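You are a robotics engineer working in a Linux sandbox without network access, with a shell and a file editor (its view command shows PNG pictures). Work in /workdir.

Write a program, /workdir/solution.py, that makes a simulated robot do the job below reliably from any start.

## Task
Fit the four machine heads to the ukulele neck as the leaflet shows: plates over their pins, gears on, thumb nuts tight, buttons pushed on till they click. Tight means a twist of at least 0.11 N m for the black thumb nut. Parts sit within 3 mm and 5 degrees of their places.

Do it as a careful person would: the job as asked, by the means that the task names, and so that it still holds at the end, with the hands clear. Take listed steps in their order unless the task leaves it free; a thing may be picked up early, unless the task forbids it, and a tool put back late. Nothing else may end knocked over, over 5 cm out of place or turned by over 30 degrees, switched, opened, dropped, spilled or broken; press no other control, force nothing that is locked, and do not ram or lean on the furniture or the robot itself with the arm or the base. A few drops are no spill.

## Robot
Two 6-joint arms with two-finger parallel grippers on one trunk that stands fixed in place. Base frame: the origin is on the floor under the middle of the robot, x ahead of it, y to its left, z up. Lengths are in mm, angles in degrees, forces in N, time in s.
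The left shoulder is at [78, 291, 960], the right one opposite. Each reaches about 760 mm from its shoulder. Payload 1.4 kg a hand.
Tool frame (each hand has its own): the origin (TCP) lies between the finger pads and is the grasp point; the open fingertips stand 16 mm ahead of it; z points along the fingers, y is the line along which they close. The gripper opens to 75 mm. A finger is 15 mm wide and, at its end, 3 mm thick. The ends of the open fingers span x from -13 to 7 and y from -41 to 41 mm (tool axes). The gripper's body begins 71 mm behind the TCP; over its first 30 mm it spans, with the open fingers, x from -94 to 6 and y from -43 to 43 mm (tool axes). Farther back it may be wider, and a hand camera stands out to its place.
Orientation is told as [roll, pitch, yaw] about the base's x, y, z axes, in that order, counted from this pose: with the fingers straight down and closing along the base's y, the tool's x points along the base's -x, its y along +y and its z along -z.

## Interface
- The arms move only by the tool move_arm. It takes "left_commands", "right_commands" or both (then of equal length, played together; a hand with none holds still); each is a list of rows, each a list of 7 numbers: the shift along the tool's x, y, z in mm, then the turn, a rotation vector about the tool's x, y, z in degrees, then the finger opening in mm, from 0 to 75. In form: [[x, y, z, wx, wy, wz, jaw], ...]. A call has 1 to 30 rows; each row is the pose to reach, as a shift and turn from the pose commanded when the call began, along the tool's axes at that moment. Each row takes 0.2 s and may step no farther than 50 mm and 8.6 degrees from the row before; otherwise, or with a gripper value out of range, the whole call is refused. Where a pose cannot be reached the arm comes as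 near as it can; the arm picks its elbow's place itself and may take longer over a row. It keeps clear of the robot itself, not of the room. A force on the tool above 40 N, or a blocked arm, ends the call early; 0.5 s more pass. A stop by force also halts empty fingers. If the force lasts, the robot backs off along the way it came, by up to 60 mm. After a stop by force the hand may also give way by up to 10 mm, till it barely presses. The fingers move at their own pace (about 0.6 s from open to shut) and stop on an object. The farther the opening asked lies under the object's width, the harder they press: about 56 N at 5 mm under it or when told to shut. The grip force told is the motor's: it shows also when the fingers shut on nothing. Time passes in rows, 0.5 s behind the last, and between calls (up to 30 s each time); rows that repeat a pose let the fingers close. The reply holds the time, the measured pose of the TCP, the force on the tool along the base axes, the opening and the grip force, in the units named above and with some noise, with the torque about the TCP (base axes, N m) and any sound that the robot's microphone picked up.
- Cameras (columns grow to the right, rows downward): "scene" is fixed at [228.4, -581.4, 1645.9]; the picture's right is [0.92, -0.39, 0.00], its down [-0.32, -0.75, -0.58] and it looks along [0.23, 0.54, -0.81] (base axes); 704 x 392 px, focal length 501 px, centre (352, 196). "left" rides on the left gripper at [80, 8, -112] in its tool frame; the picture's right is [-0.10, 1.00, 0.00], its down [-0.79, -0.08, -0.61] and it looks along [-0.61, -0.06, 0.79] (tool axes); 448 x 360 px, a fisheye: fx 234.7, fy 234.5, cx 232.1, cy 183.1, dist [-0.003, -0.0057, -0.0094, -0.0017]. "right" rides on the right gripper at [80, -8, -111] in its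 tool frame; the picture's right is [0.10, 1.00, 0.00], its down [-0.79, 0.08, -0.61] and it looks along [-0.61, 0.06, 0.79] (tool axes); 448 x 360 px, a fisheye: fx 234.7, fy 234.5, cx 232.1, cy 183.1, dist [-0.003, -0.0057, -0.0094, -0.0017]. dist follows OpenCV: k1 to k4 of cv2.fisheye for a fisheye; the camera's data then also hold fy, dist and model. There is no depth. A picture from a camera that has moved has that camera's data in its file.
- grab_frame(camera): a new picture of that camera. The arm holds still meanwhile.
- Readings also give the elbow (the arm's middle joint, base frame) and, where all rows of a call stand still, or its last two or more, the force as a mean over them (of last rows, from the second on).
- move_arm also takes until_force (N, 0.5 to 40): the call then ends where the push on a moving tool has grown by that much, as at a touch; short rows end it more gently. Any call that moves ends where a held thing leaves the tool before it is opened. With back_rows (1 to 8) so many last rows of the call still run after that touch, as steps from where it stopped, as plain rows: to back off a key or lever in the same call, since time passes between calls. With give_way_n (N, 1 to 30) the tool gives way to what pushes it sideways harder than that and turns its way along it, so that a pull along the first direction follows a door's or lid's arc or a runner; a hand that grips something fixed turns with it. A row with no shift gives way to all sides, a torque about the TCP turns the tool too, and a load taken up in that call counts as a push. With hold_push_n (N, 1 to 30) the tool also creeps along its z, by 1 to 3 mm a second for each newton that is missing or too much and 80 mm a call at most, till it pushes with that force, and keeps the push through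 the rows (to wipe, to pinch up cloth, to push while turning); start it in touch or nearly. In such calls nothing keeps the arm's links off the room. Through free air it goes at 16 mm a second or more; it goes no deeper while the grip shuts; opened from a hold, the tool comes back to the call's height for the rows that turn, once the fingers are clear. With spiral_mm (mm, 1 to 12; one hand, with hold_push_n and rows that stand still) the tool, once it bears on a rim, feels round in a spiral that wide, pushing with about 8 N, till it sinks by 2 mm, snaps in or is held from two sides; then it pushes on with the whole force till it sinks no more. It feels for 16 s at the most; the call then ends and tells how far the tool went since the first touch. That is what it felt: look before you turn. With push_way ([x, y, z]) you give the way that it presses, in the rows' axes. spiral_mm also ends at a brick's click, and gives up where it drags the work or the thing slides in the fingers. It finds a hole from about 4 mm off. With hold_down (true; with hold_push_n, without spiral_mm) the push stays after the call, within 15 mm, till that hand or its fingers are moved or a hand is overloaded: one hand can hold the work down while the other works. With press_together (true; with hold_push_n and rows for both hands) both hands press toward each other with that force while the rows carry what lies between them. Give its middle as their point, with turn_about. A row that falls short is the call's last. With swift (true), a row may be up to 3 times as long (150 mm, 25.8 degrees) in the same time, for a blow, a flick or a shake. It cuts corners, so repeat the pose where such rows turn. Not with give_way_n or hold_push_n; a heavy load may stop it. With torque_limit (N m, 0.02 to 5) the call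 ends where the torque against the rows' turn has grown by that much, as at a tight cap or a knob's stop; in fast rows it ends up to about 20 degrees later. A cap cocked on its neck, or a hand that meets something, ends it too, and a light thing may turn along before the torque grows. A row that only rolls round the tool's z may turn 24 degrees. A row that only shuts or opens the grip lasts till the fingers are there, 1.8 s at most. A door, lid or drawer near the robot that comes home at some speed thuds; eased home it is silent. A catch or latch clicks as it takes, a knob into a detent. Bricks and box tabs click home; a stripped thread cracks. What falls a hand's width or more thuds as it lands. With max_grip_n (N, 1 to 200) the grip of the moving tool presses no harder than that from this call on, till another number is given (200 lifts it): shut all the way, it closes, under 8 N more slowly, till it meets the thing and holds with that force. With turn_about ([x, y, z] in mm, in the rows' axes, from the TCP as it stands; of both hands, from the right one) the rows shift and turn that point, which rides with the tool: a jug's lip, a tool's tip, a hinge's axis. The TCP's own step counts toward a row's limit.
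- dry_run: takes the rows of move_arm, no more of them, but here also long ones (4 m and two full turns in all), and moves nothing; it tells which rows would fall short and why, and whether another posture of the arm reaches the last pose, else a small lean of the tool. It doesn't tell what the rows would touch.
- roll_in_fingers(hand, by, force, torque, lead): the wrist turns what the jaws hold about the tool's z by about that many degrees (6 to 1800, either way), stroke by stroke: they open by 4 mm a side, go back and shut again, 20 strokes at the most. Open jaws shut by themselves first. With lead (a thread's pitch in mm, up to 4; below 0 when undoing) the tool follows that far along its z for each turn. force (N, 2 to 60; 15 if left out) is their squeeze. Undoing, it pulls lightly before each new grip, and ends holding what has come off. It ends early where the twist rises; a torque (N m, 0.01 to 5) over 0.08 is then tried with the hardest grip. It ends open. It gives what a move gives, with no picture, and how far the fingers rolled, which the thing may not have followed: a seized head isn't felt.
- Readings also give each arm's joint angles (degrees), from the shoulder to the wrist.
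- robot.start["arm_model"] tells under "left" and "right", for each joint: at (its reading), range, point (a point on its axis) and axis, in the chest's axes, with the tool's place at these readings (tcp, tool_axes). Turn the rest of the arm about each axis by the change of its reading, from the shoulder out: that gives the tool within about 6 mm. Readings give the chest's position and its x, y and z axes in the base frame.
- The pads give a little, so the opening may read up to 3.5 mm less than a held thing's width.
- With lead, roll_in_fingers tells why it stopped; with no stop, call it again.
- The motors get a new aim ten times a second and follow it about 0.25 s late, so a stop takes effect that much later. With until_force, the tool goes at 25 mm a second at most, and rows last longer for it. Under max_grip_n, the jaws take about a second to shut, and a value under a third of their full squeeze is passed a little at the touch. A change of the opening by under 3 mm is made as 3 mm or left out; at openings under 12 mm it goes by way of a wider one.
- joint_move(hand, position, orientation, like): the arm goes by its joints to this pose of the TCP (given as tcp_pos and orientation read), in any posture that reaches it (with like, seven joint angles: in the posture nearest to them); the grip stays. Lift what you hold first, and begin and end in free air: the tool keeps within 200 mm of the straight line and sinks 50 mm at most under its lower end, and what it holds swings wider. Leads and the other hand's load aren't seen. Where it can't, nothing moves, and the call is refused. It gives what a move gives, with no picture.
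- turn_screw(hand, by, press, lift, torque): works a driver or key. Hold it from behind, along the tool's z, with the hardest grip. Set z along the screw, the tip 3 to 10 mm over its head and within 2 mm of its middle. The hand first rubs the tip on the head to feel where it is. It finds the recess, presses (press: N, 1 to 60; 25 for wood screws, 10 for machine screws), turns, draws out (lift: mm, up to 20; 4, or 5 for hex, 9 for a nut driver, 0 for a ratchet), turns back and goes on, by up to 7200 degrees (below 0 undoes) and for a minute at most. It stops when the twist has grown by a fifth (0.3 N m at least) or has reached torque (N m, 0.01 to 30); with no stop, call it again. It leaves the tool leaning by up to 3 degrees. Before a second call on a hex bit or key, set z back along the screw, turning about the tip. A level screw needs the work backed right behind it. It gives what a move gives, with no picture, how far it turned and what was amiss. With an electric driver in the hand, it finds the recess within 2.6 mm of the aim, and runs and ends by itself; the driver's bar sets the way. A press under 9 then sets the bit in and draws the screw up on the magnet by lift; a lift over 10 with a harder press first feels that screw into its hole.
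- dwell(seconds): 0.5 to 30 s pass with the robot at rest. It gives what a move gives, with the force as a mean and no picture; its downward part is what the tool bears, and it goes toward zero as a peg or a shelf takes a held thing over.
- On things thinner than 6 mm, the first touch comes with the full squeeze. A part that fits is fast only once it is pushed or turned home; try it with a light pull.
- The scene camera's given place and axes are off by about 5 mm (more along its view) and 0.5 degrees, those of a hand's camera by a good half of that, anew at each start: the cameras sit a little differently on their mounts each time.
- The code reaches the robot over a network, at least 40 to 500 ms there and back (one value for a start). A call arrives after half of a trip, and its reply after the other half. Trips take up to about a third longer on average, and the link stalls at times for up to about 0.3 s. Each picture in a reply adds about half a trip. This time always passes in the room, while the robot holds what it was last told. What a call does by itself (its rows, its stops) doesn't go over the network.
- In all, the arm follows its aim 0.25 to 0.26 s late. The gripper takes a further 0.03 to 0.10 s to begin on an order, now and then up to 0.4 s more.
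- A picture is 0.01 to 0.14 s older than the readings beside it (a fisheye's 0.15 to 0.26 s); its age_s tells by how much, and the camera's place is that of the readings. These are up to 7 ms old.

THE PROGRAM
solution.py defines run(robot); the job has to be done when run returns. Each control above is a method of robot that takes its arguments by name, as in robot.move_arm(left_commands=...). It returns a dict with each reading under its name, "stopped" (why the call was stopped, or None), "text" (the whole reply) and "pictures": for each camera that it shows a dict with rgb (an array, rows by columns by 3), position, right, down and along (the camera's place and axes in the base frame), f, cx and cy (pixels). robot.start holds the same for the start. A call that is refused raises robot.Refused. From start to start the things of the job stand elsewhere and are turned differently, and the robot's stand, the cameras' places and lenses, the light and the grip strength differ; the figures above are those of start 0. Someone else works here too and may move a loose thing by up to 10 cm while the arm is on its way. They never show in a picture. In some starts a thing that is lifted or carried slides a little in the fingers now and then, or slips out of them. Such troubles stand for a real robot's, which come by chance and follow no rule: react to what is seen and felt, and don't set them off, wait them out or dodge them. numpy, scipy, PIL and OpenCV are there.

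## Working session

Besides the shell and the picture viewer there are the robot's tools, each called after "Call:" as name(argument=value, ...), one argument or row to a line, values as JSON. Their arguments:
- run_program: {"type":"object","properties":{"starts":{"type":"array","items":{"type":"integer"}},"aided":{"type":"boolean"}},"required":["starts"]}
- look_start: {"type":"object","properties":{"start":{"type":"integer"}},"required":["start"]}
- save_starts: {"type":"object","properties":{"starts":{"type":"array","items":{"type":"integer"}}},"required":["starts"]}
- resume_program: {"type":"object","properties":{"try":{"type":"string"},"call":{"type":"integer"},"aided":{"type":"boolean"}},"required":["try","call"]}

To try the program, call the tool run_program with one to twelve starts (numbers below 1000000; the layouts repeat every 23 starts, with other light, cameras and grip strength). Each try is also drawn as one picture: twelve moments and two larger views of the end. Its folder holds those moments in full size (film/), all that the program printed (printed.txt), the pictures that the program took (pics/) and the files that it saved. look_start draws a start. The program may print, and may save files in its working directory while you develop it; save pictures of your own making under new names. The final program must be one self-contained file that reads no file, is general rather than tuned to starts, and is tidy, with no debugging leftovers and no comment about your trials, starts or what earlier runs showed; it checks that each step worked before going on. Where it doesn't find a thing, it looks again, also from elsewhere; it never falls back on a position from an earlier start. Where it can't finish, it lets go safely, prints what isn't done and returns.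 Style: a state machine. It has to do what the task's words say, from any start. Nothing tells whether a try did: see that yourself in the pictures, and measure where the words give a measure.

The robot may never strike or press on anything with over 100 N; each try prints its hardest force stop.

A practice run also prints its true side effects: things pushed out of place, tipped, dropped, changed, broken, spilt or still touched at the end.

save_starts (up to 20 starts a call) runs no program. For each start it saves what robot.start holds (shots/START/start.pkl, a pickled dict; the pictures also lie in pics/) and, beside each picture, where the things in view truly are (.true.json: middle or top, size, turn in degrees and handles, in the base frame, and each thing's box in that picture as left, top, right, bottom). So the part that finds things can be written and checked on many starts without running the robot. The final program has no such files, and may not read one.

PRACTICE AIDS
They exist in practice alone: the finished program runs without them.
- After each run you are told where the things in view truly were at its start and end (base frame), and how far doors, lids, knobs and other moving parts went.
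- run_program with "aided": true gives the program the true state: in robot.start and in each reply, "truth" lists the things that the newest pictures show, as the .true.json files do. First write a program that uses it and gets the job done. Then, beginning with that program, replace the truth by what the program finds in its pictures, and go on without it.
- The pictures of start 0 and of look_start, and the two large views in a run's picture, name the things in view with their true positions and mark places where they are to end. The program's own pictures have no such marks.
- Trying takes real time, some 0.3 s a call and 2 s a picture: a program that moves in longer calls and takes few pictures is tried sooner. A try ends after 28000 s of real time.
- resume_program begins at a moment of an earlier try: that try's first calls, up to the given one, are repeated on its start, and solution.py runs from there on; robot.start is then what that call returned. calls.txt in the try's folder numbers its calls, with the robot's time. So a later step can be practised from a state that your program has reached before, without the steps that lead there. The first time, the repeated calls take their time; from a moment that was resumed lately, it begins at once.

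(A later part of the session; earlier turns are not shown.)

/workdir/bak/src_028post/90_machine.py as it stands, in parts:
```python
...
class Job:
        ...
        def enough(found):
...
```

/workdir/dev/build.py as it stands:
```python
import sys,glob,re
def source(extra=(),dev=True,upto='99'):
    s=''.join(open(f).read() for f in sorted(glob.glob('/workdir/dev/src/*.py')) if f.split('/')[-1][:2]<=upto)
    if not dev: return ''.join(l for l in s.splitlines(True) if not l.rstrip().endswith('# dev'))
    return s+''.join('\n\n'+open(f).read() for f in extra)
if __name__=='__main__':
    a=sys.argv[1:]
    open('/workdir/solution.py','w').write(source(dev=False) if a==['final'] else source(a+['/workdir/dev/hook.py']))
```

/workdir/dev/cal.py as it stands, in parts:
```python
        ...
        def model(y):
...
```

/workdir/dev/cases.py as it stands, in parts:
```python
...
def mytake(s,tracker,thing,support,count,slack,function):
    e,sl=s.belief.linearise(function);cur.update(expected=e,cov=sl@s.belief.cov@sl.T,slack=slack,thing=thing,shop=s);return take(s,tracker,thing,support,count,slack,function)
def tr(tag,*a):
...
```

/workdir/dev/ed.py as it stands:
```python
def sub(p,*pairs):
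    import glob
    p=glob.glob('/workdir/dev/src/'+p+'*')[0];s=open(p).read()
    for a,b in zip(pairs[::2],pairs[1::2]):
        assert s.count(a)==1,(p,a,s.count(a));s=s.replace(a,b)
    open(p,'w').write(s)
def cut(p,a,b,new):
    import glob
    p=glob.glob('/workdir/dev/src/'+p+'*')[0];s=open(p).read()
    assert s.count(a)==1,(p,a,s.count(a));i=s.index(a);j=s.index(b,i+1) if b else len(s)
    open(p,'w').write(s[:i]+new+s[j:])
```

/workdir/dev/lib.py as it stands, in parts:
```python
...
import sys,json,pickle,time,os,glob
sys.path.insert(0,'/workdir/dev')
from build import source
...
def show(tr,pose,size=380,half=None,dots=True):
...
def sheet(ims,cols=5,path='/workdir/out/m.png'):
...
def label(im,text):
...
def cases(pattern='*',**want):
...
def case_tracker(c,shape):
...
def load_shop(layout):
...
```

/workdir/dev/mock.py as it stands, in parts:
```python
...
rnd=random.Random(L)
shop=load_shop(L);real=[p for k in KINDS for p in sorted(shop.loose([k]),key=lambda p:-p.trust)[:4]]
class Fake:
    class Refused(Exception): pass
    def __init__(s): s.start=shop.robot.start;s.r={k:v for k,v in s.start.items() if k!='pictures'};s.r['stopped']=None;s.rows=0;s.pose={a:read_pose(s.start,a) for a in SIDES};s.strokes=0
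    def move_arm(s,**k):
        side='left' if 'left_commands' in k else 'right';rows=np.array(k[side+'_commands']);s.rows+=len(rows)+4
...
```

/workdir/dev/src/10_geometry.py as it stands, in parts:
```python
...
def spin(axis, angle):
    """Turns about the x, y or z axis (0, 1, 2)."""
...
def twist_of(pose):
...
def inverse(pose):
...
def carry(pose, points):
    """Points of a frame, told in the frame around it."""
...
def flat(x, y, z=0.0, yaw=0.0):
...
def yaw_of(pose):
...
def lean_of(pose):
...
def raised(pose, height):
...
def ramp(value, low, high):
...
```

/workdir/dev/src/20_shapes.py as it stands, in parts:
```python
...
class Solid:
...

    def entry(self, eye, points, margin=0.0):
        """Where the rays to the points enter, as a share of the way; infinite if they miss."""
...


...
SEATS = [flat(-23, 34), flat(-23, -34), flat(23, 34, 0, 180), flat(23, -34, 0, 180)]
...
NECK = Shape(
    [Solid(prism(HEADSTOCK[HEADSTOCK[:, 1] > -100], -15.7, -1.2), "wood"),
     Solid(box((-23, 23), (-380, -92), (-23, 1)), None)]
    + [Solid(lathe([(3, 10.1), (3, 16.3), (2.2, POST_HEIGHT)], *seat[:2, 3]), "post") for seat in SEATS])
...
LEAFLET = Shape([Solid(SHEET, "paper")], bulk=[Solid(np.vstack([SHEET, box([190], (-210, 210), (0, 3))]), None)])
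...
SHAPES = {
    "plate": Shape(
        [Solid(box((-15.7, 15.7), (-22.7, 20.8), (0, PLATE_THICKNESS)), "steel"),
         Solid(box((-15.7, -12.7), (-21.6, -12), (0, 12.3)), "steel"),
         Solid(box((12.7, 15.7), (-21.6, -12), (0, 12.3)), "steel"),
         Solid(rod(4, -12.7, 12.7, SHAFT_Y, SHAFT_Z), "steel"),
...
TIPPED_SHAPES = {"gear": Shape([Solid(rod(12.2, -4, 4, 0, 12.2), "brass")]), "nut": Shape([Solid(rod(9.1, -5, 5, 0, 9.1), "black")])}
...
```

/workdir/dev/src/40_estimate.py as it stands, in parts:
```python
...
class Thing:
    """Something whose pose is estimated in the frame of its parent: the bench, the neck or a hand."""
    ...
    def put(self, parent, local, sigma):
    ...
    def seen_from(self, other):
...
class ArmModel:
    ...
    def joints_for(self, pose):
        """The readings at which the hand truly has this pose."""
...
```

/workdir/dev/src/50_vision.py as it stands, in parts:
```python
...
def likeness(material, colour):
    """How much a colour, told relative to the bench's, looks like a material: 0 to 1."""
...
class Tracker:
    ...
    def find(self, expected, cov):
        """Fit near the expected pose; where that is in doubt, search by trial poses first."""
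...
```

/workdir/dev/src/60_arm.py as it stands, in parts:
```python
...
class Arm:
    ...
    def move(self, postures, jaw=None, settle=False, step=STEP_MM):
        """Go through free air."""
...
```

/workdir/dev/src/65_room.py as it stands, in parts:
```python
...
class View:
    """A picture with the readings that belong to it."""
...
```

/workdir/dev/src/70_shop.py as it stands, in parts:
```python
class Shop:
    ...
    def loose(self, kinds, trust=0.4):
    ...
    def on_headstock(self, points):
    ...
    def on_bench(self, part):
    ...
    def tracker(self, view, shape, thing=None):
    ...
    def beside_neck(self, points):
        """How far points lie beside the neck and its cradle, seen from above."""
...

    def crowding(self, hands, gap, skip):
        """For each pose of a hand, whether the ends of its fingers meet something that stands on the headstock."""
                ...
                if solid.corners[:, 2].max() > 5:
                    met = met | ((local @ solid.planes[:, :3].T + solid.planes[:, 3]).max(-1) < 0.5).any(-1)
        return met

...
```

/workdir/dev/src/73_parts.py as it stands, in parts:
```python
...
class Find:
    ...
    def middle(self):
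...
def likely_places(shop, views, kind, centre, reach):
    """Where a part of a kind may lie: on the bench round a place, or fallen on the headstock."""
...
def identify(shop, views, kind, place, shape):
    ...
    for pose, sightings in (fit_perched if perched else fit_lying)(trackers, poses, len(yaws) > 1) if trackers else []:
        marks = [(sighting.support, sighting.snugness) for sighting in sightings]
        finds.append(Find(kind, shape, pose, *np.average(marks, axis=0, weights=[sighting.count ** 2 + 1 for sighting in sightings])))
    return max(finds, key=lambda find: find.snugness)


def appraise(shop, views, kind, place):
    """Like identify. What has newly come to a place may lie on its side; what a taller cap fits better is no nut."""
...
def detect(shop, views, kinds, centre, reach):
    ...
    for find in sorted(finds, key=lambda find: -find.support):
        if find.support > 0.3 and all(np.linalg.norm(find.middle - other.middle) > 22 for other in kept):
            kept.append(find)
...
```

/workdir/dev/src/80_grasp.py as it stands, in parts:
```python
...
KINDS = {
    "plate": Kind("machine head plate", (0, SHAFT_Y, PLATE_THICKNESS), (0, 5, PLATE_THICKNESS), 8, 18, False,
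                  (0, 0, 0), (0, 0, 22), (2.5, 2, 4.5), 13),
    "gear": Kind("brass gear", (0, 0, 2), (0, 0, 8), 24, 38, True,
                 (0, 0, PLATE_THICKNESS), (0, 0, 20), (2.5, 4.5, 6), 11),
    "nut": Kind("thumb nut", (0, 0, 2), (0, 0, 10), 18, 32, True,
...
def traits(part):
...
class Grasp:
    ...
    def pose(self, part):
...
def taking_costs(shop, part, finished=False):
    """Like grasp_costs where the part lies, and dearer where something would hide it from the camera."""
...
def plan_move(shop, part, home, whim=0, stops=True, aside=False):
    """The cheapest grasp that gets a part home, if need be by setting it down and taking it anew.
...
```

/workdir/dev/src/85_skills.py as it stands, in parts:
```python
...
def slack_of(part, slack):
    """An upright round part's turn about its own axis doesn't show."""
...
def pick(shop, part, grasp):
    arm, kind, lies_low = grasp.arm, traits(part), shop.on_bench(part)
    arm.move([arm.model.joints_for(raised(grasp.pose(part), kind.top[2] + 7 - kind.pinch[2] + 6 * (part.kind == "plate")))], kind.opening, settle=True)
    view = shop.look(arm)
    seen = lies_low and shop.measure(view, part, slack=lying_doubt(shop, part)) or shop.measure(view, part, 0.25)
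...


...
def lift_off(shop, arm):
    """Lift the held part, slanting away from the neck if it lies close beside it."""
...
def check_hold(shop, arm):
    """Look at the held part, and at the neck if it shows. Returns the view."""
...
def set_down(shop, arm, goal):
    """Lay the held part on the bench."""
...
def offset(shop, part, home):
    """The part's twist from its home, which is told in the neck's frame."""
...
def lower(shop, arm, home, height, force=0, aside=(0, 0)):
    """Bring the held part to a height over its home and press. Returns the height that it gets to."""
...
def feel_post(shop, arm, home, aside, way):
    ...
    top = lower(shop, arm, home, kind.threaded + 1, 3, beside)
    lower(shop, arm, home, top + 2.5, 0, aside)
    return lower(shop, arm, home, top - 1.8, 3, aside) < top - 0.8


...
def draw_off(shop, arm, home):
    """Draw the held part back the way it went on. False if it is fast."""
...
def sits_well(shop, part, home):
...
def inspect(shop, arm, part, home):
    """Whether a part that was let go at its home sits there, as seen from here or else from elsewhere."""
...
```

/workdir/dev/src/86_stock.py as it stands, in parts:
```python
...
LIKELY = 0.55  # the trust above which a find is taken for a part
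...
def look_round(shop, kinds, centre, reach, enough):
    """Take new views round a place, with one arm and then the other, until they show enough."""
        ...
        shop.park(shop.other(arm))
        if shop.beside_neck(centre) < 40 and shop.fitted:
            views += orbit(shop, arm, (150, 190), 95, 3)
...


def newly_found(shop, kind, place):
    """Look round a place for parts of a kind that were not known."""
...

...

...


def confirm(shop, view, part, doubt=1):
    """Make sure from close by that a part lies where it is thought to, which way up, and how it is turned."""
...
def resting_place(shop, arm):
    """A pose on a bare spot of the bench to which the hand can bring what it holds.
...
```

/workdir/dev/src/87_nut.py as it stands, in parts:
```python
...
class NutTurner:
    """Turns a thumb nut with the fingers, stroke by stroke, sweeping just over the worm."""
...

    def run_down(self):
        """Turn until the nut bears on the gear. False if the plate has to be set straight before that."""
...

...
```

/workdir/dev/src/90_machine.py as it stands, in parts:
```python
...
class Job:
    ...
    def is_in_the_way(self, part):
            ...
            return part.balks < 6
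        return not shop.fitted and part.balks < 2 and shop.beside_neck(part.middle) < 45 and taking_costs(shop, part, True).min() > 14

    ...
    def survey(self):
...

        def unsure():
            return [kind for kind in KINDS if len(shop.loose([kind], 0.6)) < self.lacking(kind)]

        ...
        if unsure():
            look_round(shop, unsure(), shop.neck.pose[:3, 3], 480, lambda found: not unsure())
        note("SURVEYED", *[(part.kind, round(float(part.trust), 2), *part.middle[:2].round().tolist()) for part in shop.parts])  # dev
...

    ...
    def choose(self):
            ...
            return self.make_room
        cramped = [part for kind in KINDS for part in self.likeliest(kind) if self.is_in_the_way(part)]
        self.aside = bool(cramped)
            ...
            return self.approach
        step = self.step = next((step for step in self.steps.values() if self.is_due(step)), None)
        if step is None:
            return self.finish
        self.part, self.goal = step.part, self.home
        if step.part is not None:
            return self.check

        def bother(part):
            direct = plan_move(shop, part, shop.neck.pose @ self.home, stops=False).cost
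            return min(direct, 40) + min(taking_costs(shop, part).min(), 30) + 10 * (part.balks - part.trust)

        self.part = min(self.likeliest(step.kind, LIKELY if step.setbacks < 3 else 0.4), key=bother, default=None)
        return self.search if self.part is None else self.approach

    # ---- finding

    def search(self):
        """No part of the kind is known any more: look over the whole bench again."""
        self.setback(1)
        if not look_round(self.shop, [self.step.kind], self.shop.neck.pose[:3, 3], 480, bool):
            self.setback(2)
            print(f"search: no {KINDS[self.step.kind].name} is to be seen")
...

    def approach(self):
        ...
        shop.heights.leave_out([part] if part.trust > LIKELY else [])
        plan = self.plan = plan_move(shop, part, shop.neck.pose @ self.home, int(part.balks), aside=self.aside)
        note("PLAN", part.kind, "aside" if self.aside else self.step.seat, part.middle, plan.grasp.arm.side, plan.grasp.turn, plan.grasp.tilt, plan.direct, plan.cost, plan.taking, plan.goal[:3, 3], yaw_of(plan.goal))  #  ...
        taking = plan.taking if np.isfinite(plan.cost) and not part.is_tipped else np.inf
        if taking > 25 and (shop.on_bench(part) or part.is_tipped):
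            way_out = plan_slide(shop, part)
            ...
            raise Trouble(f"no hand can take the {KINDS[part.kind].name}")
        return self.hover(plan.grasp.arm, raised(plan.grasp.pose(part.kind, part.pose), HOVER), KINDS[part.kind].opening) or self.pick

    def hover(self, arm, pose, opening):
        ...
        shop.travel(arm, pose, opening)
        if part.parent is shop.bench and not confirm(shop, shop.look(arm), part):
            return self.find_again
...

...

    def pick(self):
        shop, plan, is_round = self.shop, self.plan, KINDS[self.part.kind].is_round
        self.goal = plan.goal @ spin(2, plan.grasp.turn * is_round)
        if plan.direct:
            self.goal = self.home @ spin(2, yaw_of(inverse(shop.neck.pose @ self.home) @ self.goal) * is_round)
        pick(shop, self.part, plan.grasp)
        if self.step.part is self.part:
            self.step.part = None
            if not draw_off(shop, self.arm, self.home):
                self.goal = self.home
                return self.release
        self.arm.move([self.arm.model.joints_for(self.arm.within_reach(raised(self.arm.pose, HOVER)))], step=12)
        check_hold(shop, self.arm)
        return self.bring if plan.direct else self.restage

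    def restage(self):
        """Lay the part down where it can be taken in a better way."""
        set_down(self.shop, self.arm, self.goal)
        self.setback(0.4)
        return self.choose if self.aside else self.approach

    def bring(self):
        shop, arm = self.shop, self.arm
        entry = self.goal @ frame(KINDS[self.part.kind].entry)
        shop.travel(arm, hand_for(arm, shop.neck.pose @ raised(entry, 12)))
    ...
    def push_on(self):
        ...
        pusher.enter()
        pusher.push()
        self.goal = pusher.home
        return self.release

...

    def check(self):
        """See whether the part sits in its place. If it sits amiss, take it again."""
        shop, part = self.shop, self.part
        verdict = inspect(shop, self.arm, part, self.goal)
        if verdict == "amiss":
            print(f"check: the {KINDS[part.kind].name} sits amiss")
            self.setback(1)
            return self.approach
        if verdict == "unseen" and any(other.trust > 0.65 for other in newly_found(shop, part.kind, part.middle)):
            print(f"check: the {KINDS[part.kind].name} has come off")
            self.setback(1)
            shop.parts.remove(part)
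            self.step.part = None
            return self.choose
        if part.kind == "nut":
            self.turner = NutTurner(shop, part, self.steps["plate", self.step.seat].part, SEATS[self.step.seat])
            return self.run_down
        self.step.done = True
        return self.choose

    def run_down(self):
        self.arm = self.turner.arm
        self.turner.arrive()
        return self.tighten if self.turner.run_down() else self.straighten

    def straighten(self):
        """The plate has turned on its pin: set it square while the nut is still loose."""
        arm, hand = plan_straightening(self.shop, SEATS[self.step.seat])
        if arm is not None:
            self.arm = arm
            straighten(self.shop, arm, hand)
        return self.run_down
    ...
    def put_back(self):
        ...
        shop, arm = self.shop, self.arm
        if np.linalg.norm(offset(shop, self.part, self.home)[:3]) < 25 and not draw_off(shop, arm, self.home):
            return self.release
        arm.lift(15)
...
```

```bash
cd /workdir && cat > /tmp/e3.py <<'E'
import sys;sys.path.insert(0,'/workdir/dev')
from ed import *
sub('85','''    arm.move([arm.model.joints_for(raised(grasp.pose(part), kind.top[2] + 7 - kind.pinch[2] + 6 * (part.kind == "plate")))], kind.opening, settle=True)
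''','''    height = max(part.shape.corners[:, 2].max() + 3, 15)
    arm.move([arm.model.joints_for(raised(grasp.pose(part), height - kind.pinch[2]))], kind.opening, settle=True)
''','''    lower(shop, arm, home, top + 2.5, 0, aside)
    return lower(shop, arm, home, top - 1.8, 3, aside) < top - 0.8
''','''    lower(shop, arm, home, max(top + 2.5, kind.entry[2] - 2), 0, aside)
    return 0.8 < top - lower(shop, arm, home, top - 1.8, 3, aside) < 4.5
''')
sub('86',' < 40 and shop.fitted:',' < 40:','''def newly_found''','''def look_all_over(shop, kinds, enough):
    """Look first where the headstock hides the bench, then over all of it. Returns whether that has shown enough."""
    return any(enough(look_round(shop, kinds, shop.neck.pose[:3, 3], reach, enough)) for reach in (150, 480))


def newly_found''')
sub('90','''        return not shop.fitted and part.balks < 2 and shop.beside_neck(part.middle) < 45 and''','''        return not shop.fitted and part.balks < 3 and shop.beside_neck(part.middle) < 70 and''',
'''            look_round(shop, unsure(), shop.neck.pose[:3, 3], 480, lambda found: not unsure())''','''            look_all_over(shop, unsure(), lambda found: not unsure())''',
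'''        if not look_round(self.shop, [self.step.kind], self.shop.neck.pose[:3, 3], 480, bool):''','''        if not look_all_over(self.shop, [self.step.kind], bool):''')
cut('90','        cramped = [part for kind','    # ---- finding','''        step = self.step = next((step for step in self.steps.values() if self.is_due(step)), None)
        if step is None:
            return self.finish
        cramped = [part for kind in KINDS for part in self.likeliest(kind) if self.is_in_the_way(part)]
        self.aside = len(cramped) > 1 or any(part.kind != step.kind or not shop.on_bench(part) for part in cramped)
        if self.aside:
            self.part = min(cramped, key=lambda part: min(taking_costs(shop, part).min(), 50) + 20 * (part.kind == step.kind))
            self.step = self.steps[self.part.kind, np.argmin([np.linalg.norm(offset(shop, self.part, seat)[:2]) for seat in SEATS])]
            return self.approach
        self.part, self.goal = step.part, self.home
        if step.part is not None:
            return self.check

        def bother(part):
            direct = plan_move(shop, part, shop.neck.pose @ self.home, stops=False).cost
            return min(direct, 40) + min(taking_costs(shop, part).min(), 30) + 10 * (part.balks - part.trust)

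        self.part = min(cramped or self.likeliest(step.kind, LIKELY if step.setbacks < 3 else 0.45), key=bother, default=None)
        return self.search if self.part is None else self.approach

''')
sub('90','''int(part.balks), aside=self.aside)''','''int(part.balks), aside=self.aside or part.is_tipped)''',
'''plan.taking if np.isfinite(plan.cost) and not part.is_tipped else np.inf
        if taking > 25 and (shop.on_bench(part) or part.is_tipped):''','''plan.taking if np.isfinite(plan.cost) else np.inf
        if taking > 25 and shop.on_bench(part):''','plan.grasp.pose(part.kind, part.pose)','plan.grasp.pose(part)',
'''        if part.parent is shop.bench and not confirm(''','''        if not confirm(''')
cut('90','    def pick(self)','    def bring','''    def pick(self):
        shop, part, plan, is_round = self.shop, self.part, self.plan, traits(self.part).is_round
        self.goal = plan.goal @ spin(2, plan.grasp.turn * is_round)
        if plan.direct:
            self.goal = self.home @ spin(2, yaw_of(inverse(shop.neck.pose @ self.home) @ self.goal) * is_round)
        pick(shop, part, plan.grasp)
        if self.is_fast(6):
            return self.release
        lift_off(shop, self.arm)
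        check_hold(shop, self.arm)
        return self.bring if plan.direct else self.restage

    def is_fast(self, within):
        """Draw the held part off its post or shaft, if it is that near to it. True if it doesn't come."""
        off = offset(self.shop, self.part, self.home)
        return np.linalg.norm(off[:2]) < within and abs(off[2]) < 25 and not draw_off(self.shop, self.arm, self.home)

    def restage(self):
        """Lay the part down where it can be taken in a better way."""
        set_down(self.shop, self.arm, resting_place(self.shop, self.arm) if self.part.is_tipped else self.goal)
        self.setback(0.4)
        return self.choose if self.aside else self.approach

''')
sub('90','''        pusher.push()
        self.goal = pusher.home
''','''        pusher.push()
''','''        if np.linalg.norm(offset(shop, self.part, self.home)[:3]) < 25 and not draw_off(shop, arm, self.home):
''','''        if self.is_fast(25):
''','''        self.part, self.goal = step.part, self.home
''','''        self.part = step.part
''')
cut('90','    def check(self)','    def run_down','''    def check(self):
        """See whether the part sits in its place. A button has told so by its click."""
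        return self.accept if self.part.kind == "button" or inspect(self.shop, self.arm, self.part, self.home) else self.look_closer

    def look_closer(self):
        """The part does not show in its place: find it anew from all round. It may sit well after all."""
        shop, lost = self.shop, self.part
        self.setback(1)
        shop.parts.remove(lost)
        self.part = self.step.part = None
        for part in newly_found(shop, lost.kind, carry(shop.neck.pose @ self.home, (0, 0, 0))):
            part.balks = lost.balks
            if sits_well(shop, part, self.home):
                self.part = self.step.part = part
                return self.accept
        print(f"check: the {KINDS[lost.kind].name} is not in its place")
        return self.choose

    def accept(self):
        shop, part = self.shop, self.part
        height = np.clip(offset(shop, part, self.home)[2], 0, KINDS[part.kind].rest)
        part.put(shop.neck, raised(self.home, height), slack_of(part, ON_SEAT))
        if part.kind == "nut":
            self.turner = NutTurner(shop, part, self.steps["plate", self.step.seat].part, SEATS[self.step.seat])
            return self.run_down
        if part.kind == "gear":
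            shop.landmarks.append(part)
        self.step.done = True
        return self.choose

''')
E
python3 /tmp/e3.py; grep -n "KINDS\[part.kind\]\|KINDS\[self.part.kind\]\|KINDS\[arm.held" dev/src/*.py | cut -c1-170
cat > dev/t10.py <<'E'
"perched identification on dumped views"
from lib import *
import lib
def load(name):
    shop,views=pickle.load(open(f'/workdir/out/dump_{name}.pkl','rb'));shop.landmarks=[]
    for p in shop.parts: p.shape=SHAPES[p.kind]
    shop.neck.shape=NECK;shop.leaflet.shape=LEAFLET
    for v in views.values():
        fix=shop.neck.pose@inverse(v.neck)
        class M:
            hand=fix@v.hand
            def pose_at(s,q): return s.hand
        v.model=M();v.cam=fix@v.fixed
    View.camera=property(lambda v:v.cam)
    return shop,views
if __name__=='__main__':
  ims=[]
  for name,truth,sel in(('029_start41_473',(505,267,798),None),('029_start31_591',(485,-42,798),(563,584))):
    shop,views=load(name);print(name,[(n,bool(v.anchored),round(np.linalg.norm(v.cam[:3,3]-truth))) for n,v in views.items()])
    shop.parts=[p for p in shop.parts if not(p.kind=='nut' and np.linalg.norm(p.middle-truth)<45 and (p.parent is shop.bench or p.seen_from(shop.neck)[2,3]>12.5))]
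    vs=[v for n,v in views.items() if not sel or sel[0]<=n<=sel[1]]
    for kind in KINDS:
        t=time.time()
        for place in likely_places(shop,vs,kind,shop.neck.pose[:3,3],100):
            if not shop.on_headstock(place): continue
            f=appraise(shop,vs,kind,place);print(kind,place.round(),'->',f.middle.round(1),f'sup {f.support:.2f} snug {f.snugness:.2f} lean {lean_of(f.pose):.0f} yaw {yaw_of(f.pose):.0f}',f.shape in TIPPED_SHAPES.values())
            if f.support>.45:
                for v in sorted((v for v in vs if v.anchored),key=lambda v:np.linalg.norm(v.cam[:3,3]-place))[:5]: ims.append(label(show(shop.tracker(v,f.shape),inverse(v.cam)@f.pose,260,36),f'{kind} {f.support:.2f}'))
        print('  time',round(time.time()-t,1))
  sheet(ims,5)
E
python3 dev/t10.py
```

```text
dev/src/82_slide.py:93:            raise Missing(f"the {KINDS[part.kind].name} has not come along")
dev/src/85_skills.py:100:        raise Missing(f"the {KINDS[part.kind].name} has slipped out")
dev/src/85_skills.py:113:    return arm.held is not None and arm.gap > KINDS[arm.held.kind].width - 5
dev/src/85_skills.py:172:    kind = KINDS[arm.held.kind]
dev/src/85_skills.py:206:    kind = KINDS[arm.held.kind]
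dev/src/85_skills.py:218:    entry = np.array(KINDS[arm.held.kind].entry)
dev/src/85_skills.py:231:    errors = np.linalg.norm(off[:2]), off[2] - KINDS[part.kind].rest, np.linalg.norm(slack_of(part, off)[3:])
dev/src/85_skills.py:232:    return np.less(errors, KINDS[part.kind].leeway).all()
dev/src/85_skills.py:242:        part.put(shop.neck, raised(home, KINDS[part.kind].rest), slack_of(part, ON_SEAT))
dev/src/90_machine.py:160:            raise Trouble(f"no hand can take the {KINDS[part.kind].name}")
dev/src/90_machine.py:161:        return self.hover(plan.grasp.arm, raised(plan.grasp.pose(part), HOVER), KINDS[part.kind].opening) or self.pick
dev/src/90_machine.py:223:        entry = self.goal @ frame(KINDS[self.part.kind].entry)
dev/src/90_machine.py:245:        let_go(self.shop, self.arm, self.shop.neck, KINDS[self.part.kind].opening - 3)
dev/src/90_machine.py:268:        height = np.clip(offset(shop, part, self.home)[2], 0, KINDS[part.kind].rest)
029_start41_473 [(452, True, 190), (454, True, 180), (456, False, 171), (458, True, 177), (461, True, 271), (463, True, 269), (465, True, 265), (469, True, 373), (472, True, 391)]
plate [501. 271. 794.] -> [506.9 269.4 794.9] sup 0.44 snug 0.34 lean 4 yaw -134 False
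plate [463. 353. 794.] -> [474.5 331.4 788.8] sup 0.57 snug 0.37 lean 33 yaw 130 False
  time 3.3
  time 0.6
nut [501. 271. 797.] -> [500.  271.3 796.4] sup 0.77 snug 0.51 lean 6 yaw -1 False
nut [485. 349. 797.] -> [489.6 342.8 790.6] sup 0.13 snug 0.08 lean 24 yaw -1 False
  time 1.7
button [471. 357. 797.] -> [477.7 349.9 793.8] sup 0.23 snug 0.14 lean 23 yaw 67 False
button [471. 257. 797.] -> [480.4 254.1 791. ] sup 0.44 snug 0.33 lean 23 yaw 43 False
button [425. 305. 797.] -> [430.7 303.  789. ] sup 0.48 snug 0.28 lean 11 yaw 43 False
button [487. 223. 797.] -> [479.7 224.6 794.5] sup 0.56 snug 0.37 lean 49 yaw 8 False
button [481. 323. 797.] -> [473.5 324.3 792.1] sup 0.35 snug 0.24 lean 29 yaw 138 False
  time 4.1
029_start31_591 [(563, True, 159), (565, True, 171), (567, True, 167), (569, True, 155), (572, True, 281), (574, True, 378), (576, True, 305), (578, True, 190), (580, True, 301), (582, True, 299), (584, True, 398), (587, True, 339), (590, True, 183)]
plate [ 399. -106.  795.] -> [ 411.5 -100.8  800.7] sup 0.45 snug 0.30 lean 28 yaw 136 False
plate [469. -58. 795.] -> [460.9 -72.5 793.1] sup 0.47 snug 0.30 lean 22 yaw 92 False
plate [427.   6. 795.] -> [412.2  17.  804.4] sup 0.31 snug 0.21 lean 33 yaw -88 False
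plate [427. -62. 805.] -> [428.5 -77.2 800.6] sup 0.42 snug 0.27 lean 12 yaw 166 False
plate [441.  -2. 805.] -> [436.3 -14.7 797. ] sup 0.55 snug 0.40 lean 1 yaw -1 False
  time 8.3
  time 0.7
nut [479. -54. 798.] -> [478.7 -53.1 798. ] sup 0.78 snug 0.55 lean 2 yaw 169 True
  time 1.3
button [457. -98. 798.] -> [459.2 -92.  793. ] sup 0.44 snug 0.23 lean 19 yaw 97 False
button [405. -30. 798.] -> [414.3 -23.7 793.2] sup 0.57 snug 0.36 lean 10 yaw -36 False
button [423.  -0. 798.] -> [425.2  -9.8 796.4] sup 0.52 snug 0.38 lean 31 yaw 92 False
button [409. -66. 798.] -> [416.6 -77.  793.8] sup 0.54 snug 0.31 lean 30 yaw 179 False
button [409.  -2. 798.] -> [418.8  -5.9 786.2] sup 0.67 snug 0.37 lean 16 yaw 166 False
  time 4.4
```

View /workdir/out/m.png

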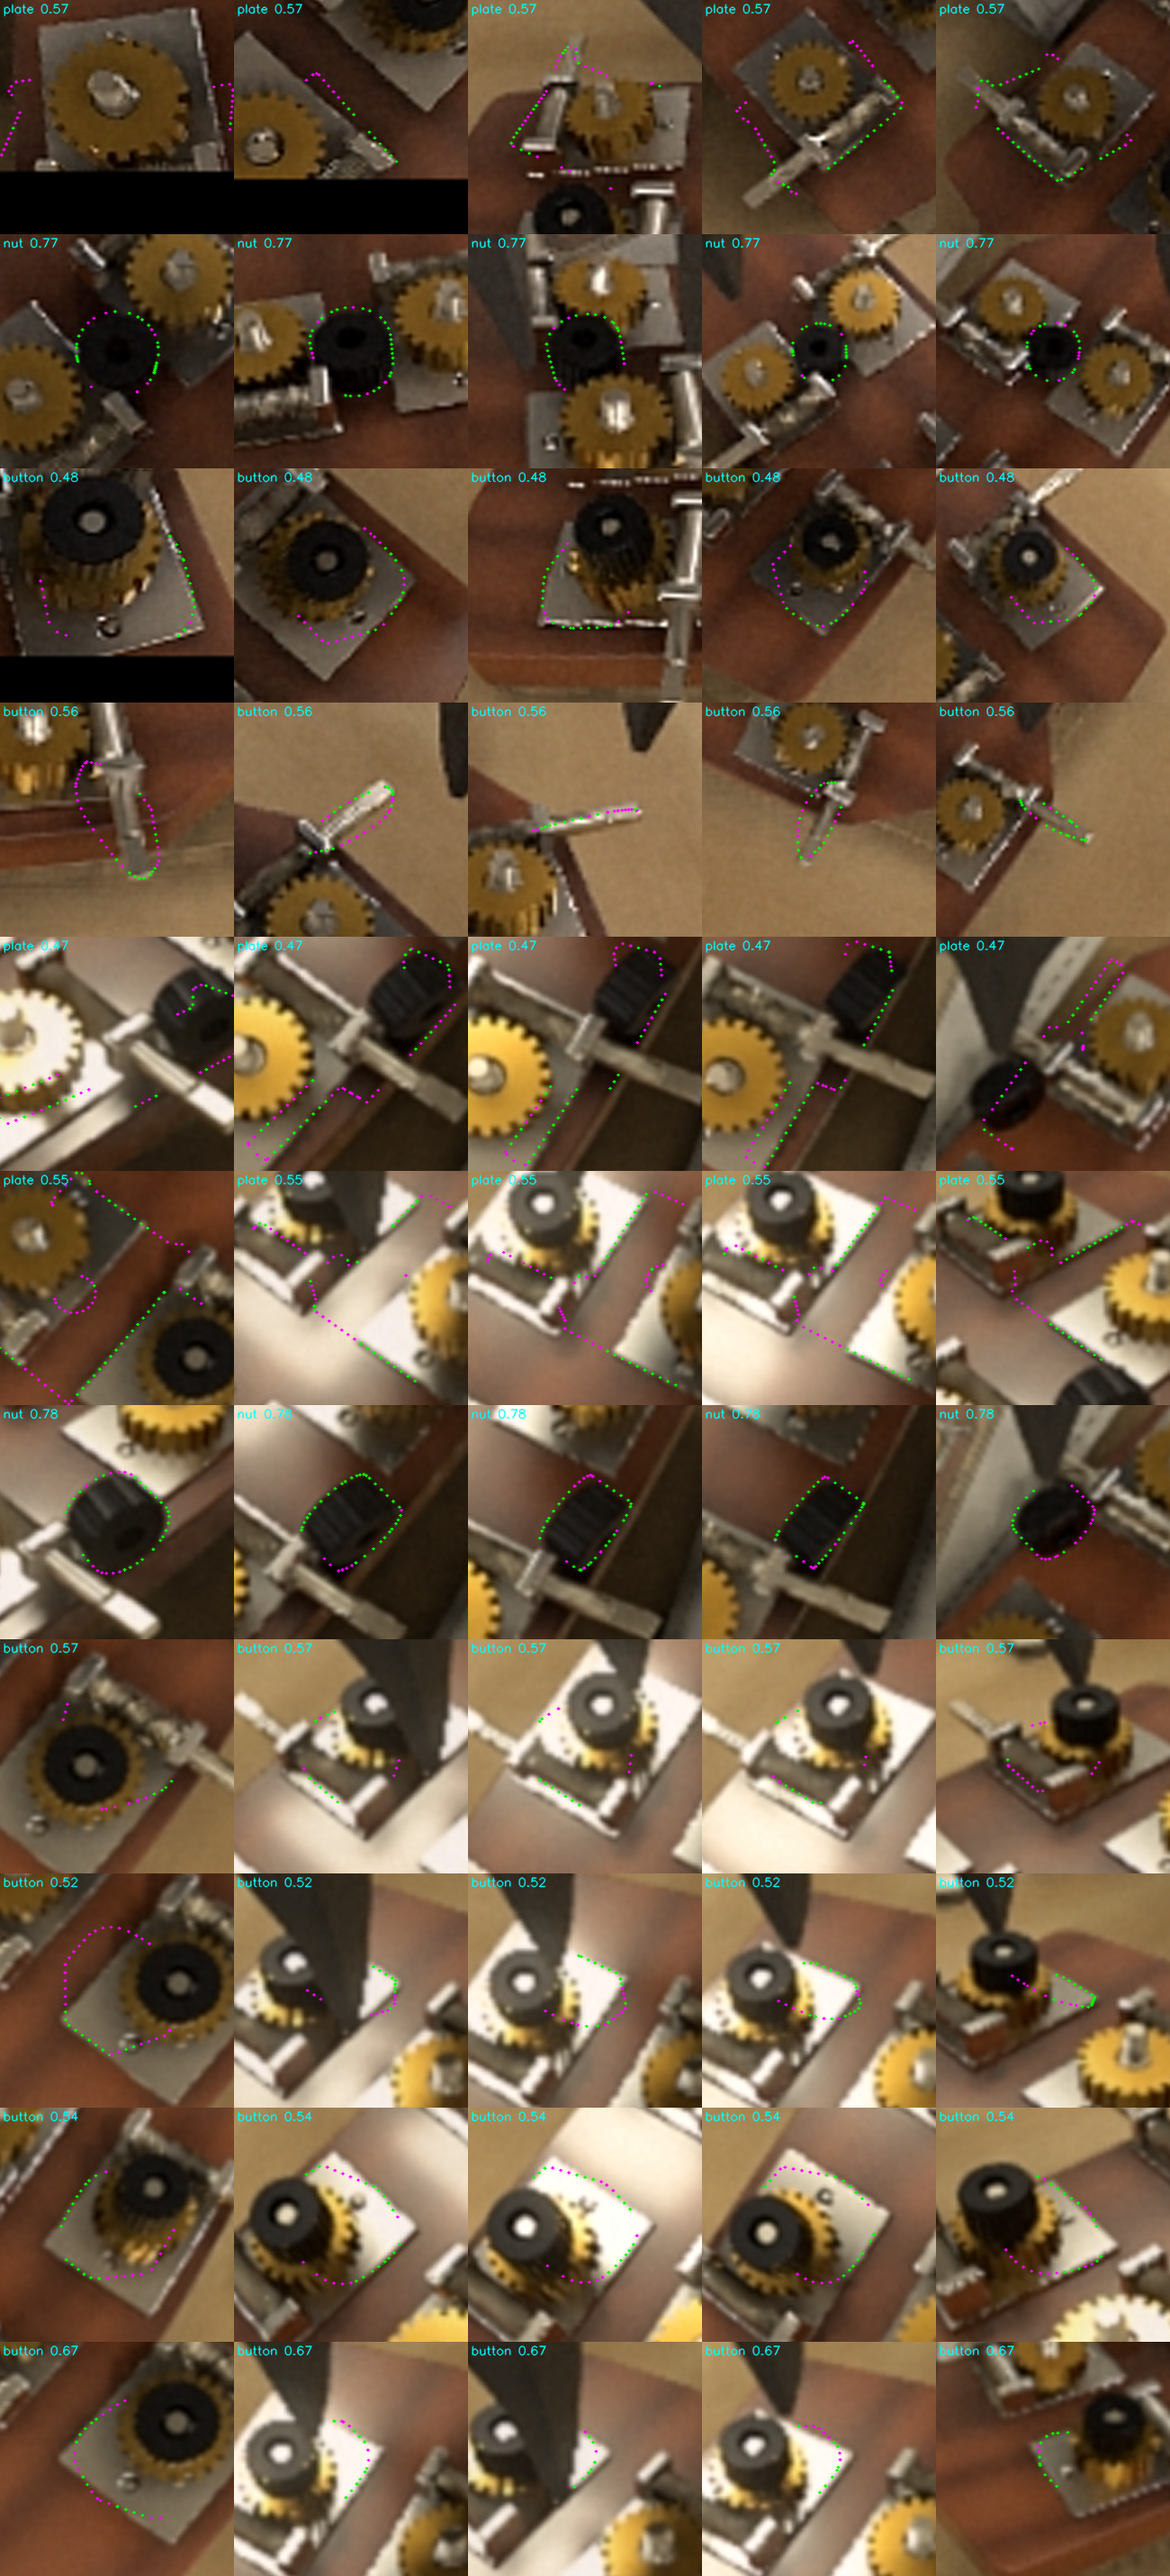

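```bash
cd /workdir && cat > /tmp/e4.py <<'E'
import sys;sys.path.insert(0,'/workdir/dev')
from ed import *
sub('20','''    def entry(self, eye''','''    def depth(self, points):
        """How deep points lie inside; below zero outside."""
        return -(points @ self.planes[:, :3].T + self.planes[:, 3]).max(-1)

    def entry(self, eye''')
sub('70','''((local @ solid.planes[:, :3].T + solid.planes[:, 3]).max(-1) < 0.5).any(-1)''','''(solid.depth(local) > -0.5).any(-1)''',
'''    def crowding(self''','''    def overlap(self, shape, pose):
        """How deep a shape at a pose would reach into the headstock or into what is fitted to it."""
        points = carry(pose, shape.dots)
        depths = [NECK.solids[0].depth(carry(inverse(raised(self.neck.pose, 1)), points))]
        for part in self.parts:
            if part.parent is self.neck:
                depths += [solid.depth(carry(inverse(part.pose), points)) for solid in part.shape.body]
                depths += [solid.depth(carry(inverse(pose) @ part.pose, part.shape.dots)) for solid in shape.body]
        return np.concatenate(depths).max()

    def crowding(self''')
sub('73','''        marks = [(sighting.support, sighting.snugness) for sighting in sightings]
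''','''        if perched and shop.overlap(shape, pose) > 3:
            continue
        marks = [(sighting.support, sighting.snugness) for sighting in sightings]
''')
E
python3 /tmp/e4.py; sed -i 's/,f.shape in TIPPED_SHAPES.values())/,f.shape in TIPPED_SHAPES.values(),round(shop.overlap(f.shape,f.pose),1))/' dev/t10.py; python3 dev/t10.py | grep -v "sup 0.00" | cut -c1-150
```

```text
029_start41_473 [(452, True, 190), (454, True, 180), (456, False, 171), (458, True, 177), (461, True, 271), (463, True, 269), (465, True, 265), (469, 
plate [501. 271. 794.] -> [506.9 269.4 794.9] sup 0.44 snug 0.34 lean 4 yaw -134 False 2.7
  time 3.2
  time 0.6
nut [501. 271. 797.] -> [500.  271.3 796.4] sup 0.77 snug 0.51 lean 6 yaw -1 False 0.7
  time 1.7
  time 4.6
029_start31_591 [(563, True, 159), (565, True, 171), (567, True, 167), (569, True, 155), (572, True, 281), (574, True, 378), (576, True, 305), (578, T
plate [469. -58. 795.] -> [454.6 -63.3 809.8] sup 0.31 snug 0.17 lean 5 yaw -9 False 0.4
plate [427. -62. 805.] -> [428.5 -77.2 800.6] sup 0.42 snug 0.27 lean 12 yaw 166 False 1.6
  time 10.0
  time 1.0
nut [479. -54. 798.] -> [478.7 -53.1 798. ] sup 0.78 snug 0.55 lean 2 yaw 169 True 1.4
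  time 1.6
  time 5.2
```

```bash
cd /workdir && python3 - <<'E'
import sys;sys.path.insert(0,'/workdir/dev')
from ed import *
sub('73','''        if find.support > 0.3 and all(''','''        if find.support > (0.6 if shop.on_headstock(find.middle) else 0.3) and all(''')
E
cat dev/cases.py | head -30; ls out/cases
cat > dev/t11.py <<'E'
from lib import *
import lib
new=boundary
def old(m,i,o):
    if m=='wood': return likeness("wood", i) * np.maximum(1 - likeness("wood", o), ramp(i[..., 0] - o[..., 0], 0.07, 0.17))
    return new(m,i,o)
C=cases('02[89]*',kind='neck')[::4];R=[]
for c in C:
    tr=case_tracker(c,NECK);res=[]
    for b in (old,new):
        lib.boundary=b;res.append(tr.find(c['expected'],c['cov']))
    if res[0].count>=40: R.append((res[0].support,res[1].support,*twist_of(inverse(res[0].pose)@res[1].pose),res[0].snugness,res[1].snugness))
R=np.array(R);print(len(R));print(np.percentile(R,[1,5,10,25,50,75,95,99],axis=0))
E
python3 dev/t11.py
```

```text
"SOL=RUN python3 dev/cases.py  -> out/cases/RUN.pkl with every sighting of the run, replayed with its own program"
from replay import *
name=os.environ['SOL'];out=[];names={id(NECK):'NECK',id(LEAFLET):'LEAFLET',id(PLATFORM):'PLATFORM',**{id(v):k for k,v in SHAPES.items()}}
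r=Replay(name);lib.note=lambda *a:None
look=Shop.look;take=Shop.take_in;cur={}
def mylook(s,arm):
    cur.update(arm=arm,gap=arm.gap);return look(s,arm)
def mytake(s,tracker,thing,support,count,slack,function):
    e,sl=s.belief.linearise(function);cur.update(expected=e,cov=sl@s.belief.cov@sl.T,slack=slack,thing=thing,shop=s);return take(s,tracker,thing,support,count,slack,function)
def tr(tag,*a):
    if tag!='sight' or cur['thing'] is None: return
    nm,t,g,off,cov,sur,good=a;s=cur['shop'];th=cur['thing'];arm=cur['arm']
    out.append(dict(run=name,call=r.n,kind=th.kind,shifted='*' in nm,good=good,support=g.support,pose=g.pose,expected=cur['expected'],cov=cur['cov'],slack=cur['slack'],
      where='bench' if th.parent is s.bench else 'neck' if th.parent is s.neck else 'hand',file=r.files[r.k-1],data=r.log[r.n-1][2]['pictures'][arm.side],colour=t.picture.bench_colour,gap=cur['gap'],
      screens=[(names.get(id(sh),'fingers'),inverse(p)) for sh,p in t.screens],shaft=False,tipped=th.is_tipped,truth=r.log[r.n-1][2].get('truth'),side=arm.side,q=arm.model.q,hand=arm.pose,camera=arm.model.camera_poses(s.belief.mean,arm.model.q),neck=s.neck.pose,held=arm.held and arm.held.kind,hold=arm.hold))
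Shop.look=mylook;Shop.take_in=mytake;lib.trace=tr
try: lib.run(r)
except End as e: print('replay',e,r.n,len(r.log))
os.makedirs('out/cases',exist_ok=True);pickle.dump(out,open(f'out/cases/{name}.pkl','wb'));print(name,len(out))
021_start0.pkl
021_start14.pkl
021_start16.pkl
021_start5.pkl
027_start13.pkl
027_start2.pkl
027_start6.pkl
028_start25.pkl
028_start29.pkl
028_start30.pkl
028_start33.pkl
029_start23.pkl
029_start31.pkl
029_start37.pkl
029_start41.pkl
351
[[ 0.31  0.38 -0.12 -0.07 -0.49 -0.03 -0.04 -0.07  0.19  0.25]
 [ 0.45  0.53 -0.04 -0.02 -0.08 -0.01 -0.01 -0.02  0.31  0.33]
 [ 0.55  0.64 -0.02 -0.01 -0.03 -0.   -0.01 -0.01  0.35  0.41]
 [ 0.69  0.77 -0.   -0.   -0.   -0.   -0.   -0.    0.45  0.48]
 [ 0.81  0.85  0.    0.    0.    0.   -0.   -0.    0.55  0.57]
 [ 0.89  0.91  0.    0.01  0.01  0.    0.    0.    0.66  0.67]
 [ 0.96  0.97  0.05  0.1   0.05  0.03  0.02  0.04  0.75  0.77]
 [ 0.98  1.    0.14  0.74  0.18  0.1   0.06  0.1   0.85  0.87]]
```

```bash
cd /workdir && python3 - <<'E'
import sys;sys.path.insert(0,'/workdir/dev')
from lib import *
shop=load_shop(0)
for p in shop.parts: print(p.kind,round(p.trust,2),p.middle.round(),carry(inverse(shop.neck.pose),p.middle).round())
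print(shop.neck.pose[:3,3],yaw_of(shop.neck.pose))
E
head -c 2500 runs/029_start23/printed.txt; grep -h "SURVEYED\|FOUND" runs/029_start23/notes.txt | cut -c1-700
```

```text
button 1.0 [465.  74. 740.] [-73.  58. -45.]
button 1.0 [470. 194. 740.] [-67. 178. -45.]
button 1.0 [365. 121. 740.] [-173.  106.  -45.]
button 1.0 [371.  42. 740.] [-168.   28.  -45.]
gear 0.99 [422. 146. 739.] [-116.  130.  -46.]
nut 0.99 [600. 203. 740.] [ 64. 184. -45.]
nut 0.98 [564. 142. 740.] [ 27. 125. -45.]
gear 0.97 [312.  37. 739.] [-227.   23.  -46.]
nut 0.9 [507. 121. 740.] [-31. 105. -45.]
plate 0.87 [454.  -1. 741.] [-86. -17. -44.]
plate 0.85 [ 458. -233.  741.] [ -86. -249.  -44.]
gear 0.83 [667. 248. 739.] [132. 228. -46.]
plate 0.81 [412. -91. 741.] [-129. -106.  -44.]
plate 0.73 [ 390. -167.  741.] [-153. -182.  -44.]
button 0.51 [ 834. -255.  740.] [ 290. -278.  -45.]
button 0.47 [494. 345. 740.] [-40. 328. -45.]
button 0.43 [438. 283. 740.] [-97. 267. -45.]
button 0.38 [434. 350. 740.] [-99. 335. -45.]
button 0.34 [489. 290. 740.] [-46. 274. -45.]
[539.63  17.31 785.08] 0.9953868907128398
pick: the fingers did not close on the brass gear
search: no thumb nut is to be seen
search: no thumb nut is to be seen
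search: no thumb nut is to be seen
Not done: thumb nut 4, tuning button 4
cpu 167
[65 t=216] FOUND ('nut', 1.0, 504.0, 122.0) ('nut', 0.96, 600.0, 204.0) ('nut', 0.9, 566.0, 146.0)
[77 t=253] FOUND ('nut', 0.99, 505.0, 122.0) ('nut', 0.97, 600.0, 204.0) ('nut', 0.95, 565.0, 144.0) ('nut', 0.62, 574.0, -113.0)
[77 t=253] SURVEYED ('button', 1.0, 465.0, 74.0) ('button', 1.0, 470.0, 194.0) ('button', 1.0, 364.0, 121.0) ('button', 1.0, 370.0, 41.0) ('nut', 0.97, 600.0, 204.0) ('nut', 0.95, 565.0, 144.0) ('gear', 0.96, 668.0, 248.0) ('gear', 0.96, 311.0, 36.0) ('gear', 0.94, 421.0, 145.0) ('gear', 0.93, 593.0, -110.0) ('nut', 0.99, 505.0, 122.0) ('plate', 0.88, 454.0, -2.0) ('plate', 0.84, 412.0, -91.0) ('plate', 0.8, 387.0, -169.0) ('plate', 0.78, 457.0, -232.0) ('button', 0.5, 497.0, 291.0) ('button', 0.46, 440.0, 341.0) ('button', 0.43, 494.0, 352.0) ('button', 0.38, 439.0, 281.0) ('button', 0.37, 597.0, 421.0) ('gear', 0.34, 263.0, 469.0) ('nut', 0.33, 160.0, -444.0) ('button', 0.33, 194.0, 473.0)
[115 t=379] FOUND ('gear', 0.67, 592.0, -110.0)
[152 t=476] FOUND ('gear', 0.65, 601.0, -42.0)
[361 t=1008] FOUND ('gear', 0.67, 601.0, -41.0)
[758 t=2114] FOUND
[769 t=2152] FOUND
[780 t=2191] FOUND
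[794 t=2237] FOUND
[805 t=2276] FOUND
[819 t=2321] FOUND
```

```bash
cd /workdir && python3 - <<'E'
import sys;sys.path.insert(0,'/workdir/dev')
from ed import *
sub('90','len(shop.loose([kind], 0.6)) < self.lacking(kind)','len(shop.loose([kind], 0.7)) < self.lacking(kind)')
s=open('dev/mock.py').read()
s=s.replace('''shop=load_shop(L);''','''shop=load_shop(L)
if L==0:
    for k,xy in (('gear',(593,-110)),('nut',(597,26))):
        p=Thing(shop.belief,k,SHAPES[k],shop.bench,flat(*xy),np.zeros(6));p.trust=.8;shop.parts.append(p)
''')
open('dev/mock.py','w').write(s)
E
mkdir -p out/mock; time (seq 0 22 | xargs -P2 -I{} sh -c 'python3 dev/mock.py {} > out/mock/{}.txt 2>&1'); for i in $(seq 0 22); do echo "L$i: aside $(grep -o 'aside' out/mock/$i.txt | wc -l) via $(grep -o via out/mock/$i.txt | wc -l) slide $(grep -o 'SLIDE [0-9]' out/mock/$i.txt | wc -l) $(tail -2 out/mock/$i.txt | tr '\n' ' ' | grep -oE '(All four|Not done|Error|Trace).*' | cut -c1-150)"; done
```

```text
L0: aside 6 via 5 slide 1 Not done: thumb nut 4, tuning button 4 sim 1722 cpu 25 
L1: aside 2 via 5 slide 0 All four machine heads are fitted. sim 2161 cpu 25 
L2: aside 2 via 6 slide 2 All four machine heads are fitted. sim 2128 cpu 46 
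L3: aside 0 via 4 slide 0 All four machine heads are fitted. sim 1995 cpu 26 
L4: aside 0 via 4 slide 0 All four machine heads are fitted. sim 1965 cpu 27 
L5: aside 2 via 5 slide 2 All four machine heads are fitted. sim 2218 cpu 36 
L6: aside 0 via 4 slide 0 All four machine heads are fitted. sim 2014 cpu 30 
L7: aside 1 via 3 slide 1 All four machine heads are fitted. sim 1971 cpu 26 
L8: aside 1 via 5 slide 3 All four machine heads are fitted. sim 2169 cpu 46 
L9: aside 0 via 4 slide 2 All four machine heads are fitted. sim 2064 cpu 37 
L10: aside 1 via 3 slide 1 All four machine heads are fitted. sim 1976 cpu 36 
L11: aside 0 via 4 slide 0 All four machine heads are fitted. sim 2057 cpu 27 
L12: aside 4 via 5 slide 1 All four machine heads are fitted. sim 2094 cpu 36 
L13: aside 2 via 6 slide 0 All four machine heads are fitted. sim 2029 cpu 31 
L14: aside 1 via 4 slide 5 All four machine heads are fitted. sim 2123 cpu 44 
L15: aside 1 via 4 slide 1 All four machine heads are fitted. sim 2073 cpu 29 
L16: aside 0 via 3 slide 0 All four machine heads are fitted. sim 1965 cpu 22 
L17: aside 1 via 4 slide 0 All four machine heads are fitted. sim 2056 cpu 23 
L18: aside 1 via 4 slide 0 All four machine heads are fitted. sim 2061 cpu 24 
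L19: aside 1 via 5 slide 0 All four machine heads are fitted. sim 2054 cpu 31 
L20: aside 2 via 4 slide 3 All four machine heads are fitted. sim 2157 cpu 39 
L21: aside 2 via 5 slide 1 All four machine heads are fitted. sim 2107 cpu 31 
L22: aside 0 via 4 slide 0 All four machine heads are fitted. sim 2045 cpu 23 
real	6m10.067s
user	11m47.478s
sys	0m12.406s
```

```bash
cd /workdir && cut -c1-1800 out/mock/0.txt; for i in 14 8; do grep -oE "[a-z]+[0-9a-z]* \[[^|]*\| SLIDE[^|]*" out/mock/$i.txt; done; cat dev/map.py | head -30
```

```text
LAYOUT 0
buttonaside [465  74] r40via:19/6 | plateaside [454  -1] r35via:20/5 | gearaside [ 593 -110] l-30:inf/inf | SLIDE 22.0 [ 18. -68.   0.] | gearaside [ 611 -178] r25via:30/15 | nutaside [597  26] l-30:inf/inf | SLIDE inf None | approach: no hand can take the thumb nut
nutaside [597  26] l-30:inf/inf | SLIDE inf None | approach: no hand can take the thumb nut
plate0 [412 -91] l25:8/4 | plate1 [ 458 -233] r20:7/3 | plate2 [ 390 -167] r10via:16/2 | plate2 [ 399 -108] l20:7/3 | plate3 [342 -30] r10via:18/2 | plate3 [348 -36] l30:9/4 | gear0 [422 146] l15:6/3 | gear1 [312  37] r20:7/3 | gear2 [667 248] l35:9/5 | gear3 [321  87] r35:10/4 | nut0 [600 203] l20:6/3 | S nut1 [564 142] l20:8/4 | S nut2 [507 121] l40:11/6 | S search: no thumb nut is to be seen
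search: no thumb nut is to be seen
search: no thumb nut is to be seen
button0 [470 194] l10:5/2 | button1 [371  42] r10:5/2 | button2 [411  87] l35:10/5 | Not done: thumb nut 4, tuning button 4
sim 1722 cpu 25
plate0 [ 103 -536] l-30:inf/inf | SLIDE 9.0 [-48.  13.   0.] 
plate2 [ 170 -435] l-30:inf/inf | SLIDE 16.0 [-113.  -65.    0.] 
plate3 [ 214 -359] l-30:inf/inf | SLIDE 10.0 [50.  0.  0.] 
gear3 [ 191 -295] l-30:inf/inf | SLIDE 11.0 [ 68. -18.   0.] 
button3 [ 275 -258] l-30:inf/inf | SLIDE 8.0 [26. 15.  0.] 
plate0 [ 365 -428] l-30:inf/inf | SLIDE 12.0 [-61.  35.   0.] 
plate3 [ 301 -285] l-30:inf/inf | SLIDE 11.0 [ 0. 50.  0.] 
button3 [256 -70] l-30:inf/inf | SLIDE 12.0 [  65. -113.    0.] 
"python3 dev/map.py L x y half ... top view of what the shop knows"
from lib import *
ims=[]
A=list(map(int,sys.argv[1:]))
for L,x,y,h in zip(*[iter(A)]*4):
    shop=load_shop(L);H=shop.heights;S=500;z=S/2/h
    px=grid(np.arange(S),np.arange(S));w=np.c_[x-(px[:,0]-S/2)/z,y-(px[:,1]-S/2)/z]
    top=sum(H.at(l,w)*1.0 for l in H.layers);im=np.zeros((S*S,3));im[:]=60;im[H.at(H.bare,w)]=(110,150,170)
    hi=np.max([H.at(l,w)*(k+1) for k,l in enumerate(H.layers)],0);im[hi>0]=cv2.applyColorMap((hi[hi>0]*20).astype(np.uint8)[:,None],cv2.COLORMAP_JET)[:,0]
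    im=im.reshape(S,S,3).astype(np.uint8);f=lambda p:np.c_[S/2-(p[:,1]-y)*z,S/2-(p[:,0]-x)*z].astype(np.int32)
    for sh,p,c in [(NECK,shop.neck.pose,(40,60,160)),(LEAFLET,shop.leaflet.pose,(255,255,255)),(PLATFORM,np.eye(4),(0,0,0))]+[(p.shape,p.pose,(0,255,0) if p.trust>.55 else (255,0,255)) for p in shop.parts]:
        for s in sh.body: cv2.polylines(im,[cv2.convexHull(f(carry(p,s.corners)))],True,c,1,cv2.LINE_AA)
    for p in shop.parts: cv2.putText(im,f'{p.kind[0]}{p.trust:.2f}',tuple(map(int,f(p.middle[None])[0]+(8,-8))),0,.4,(255,255,255),1,cv2.LINE_AA)
    for a in shop.arms: cv2.circle(im,tuple(map(int,f(a.linkage.foot[None])[0])),8,(0,0,255),-1)
    ims.append(label(im,f'L{L}'))
sheet(ims,3)
```

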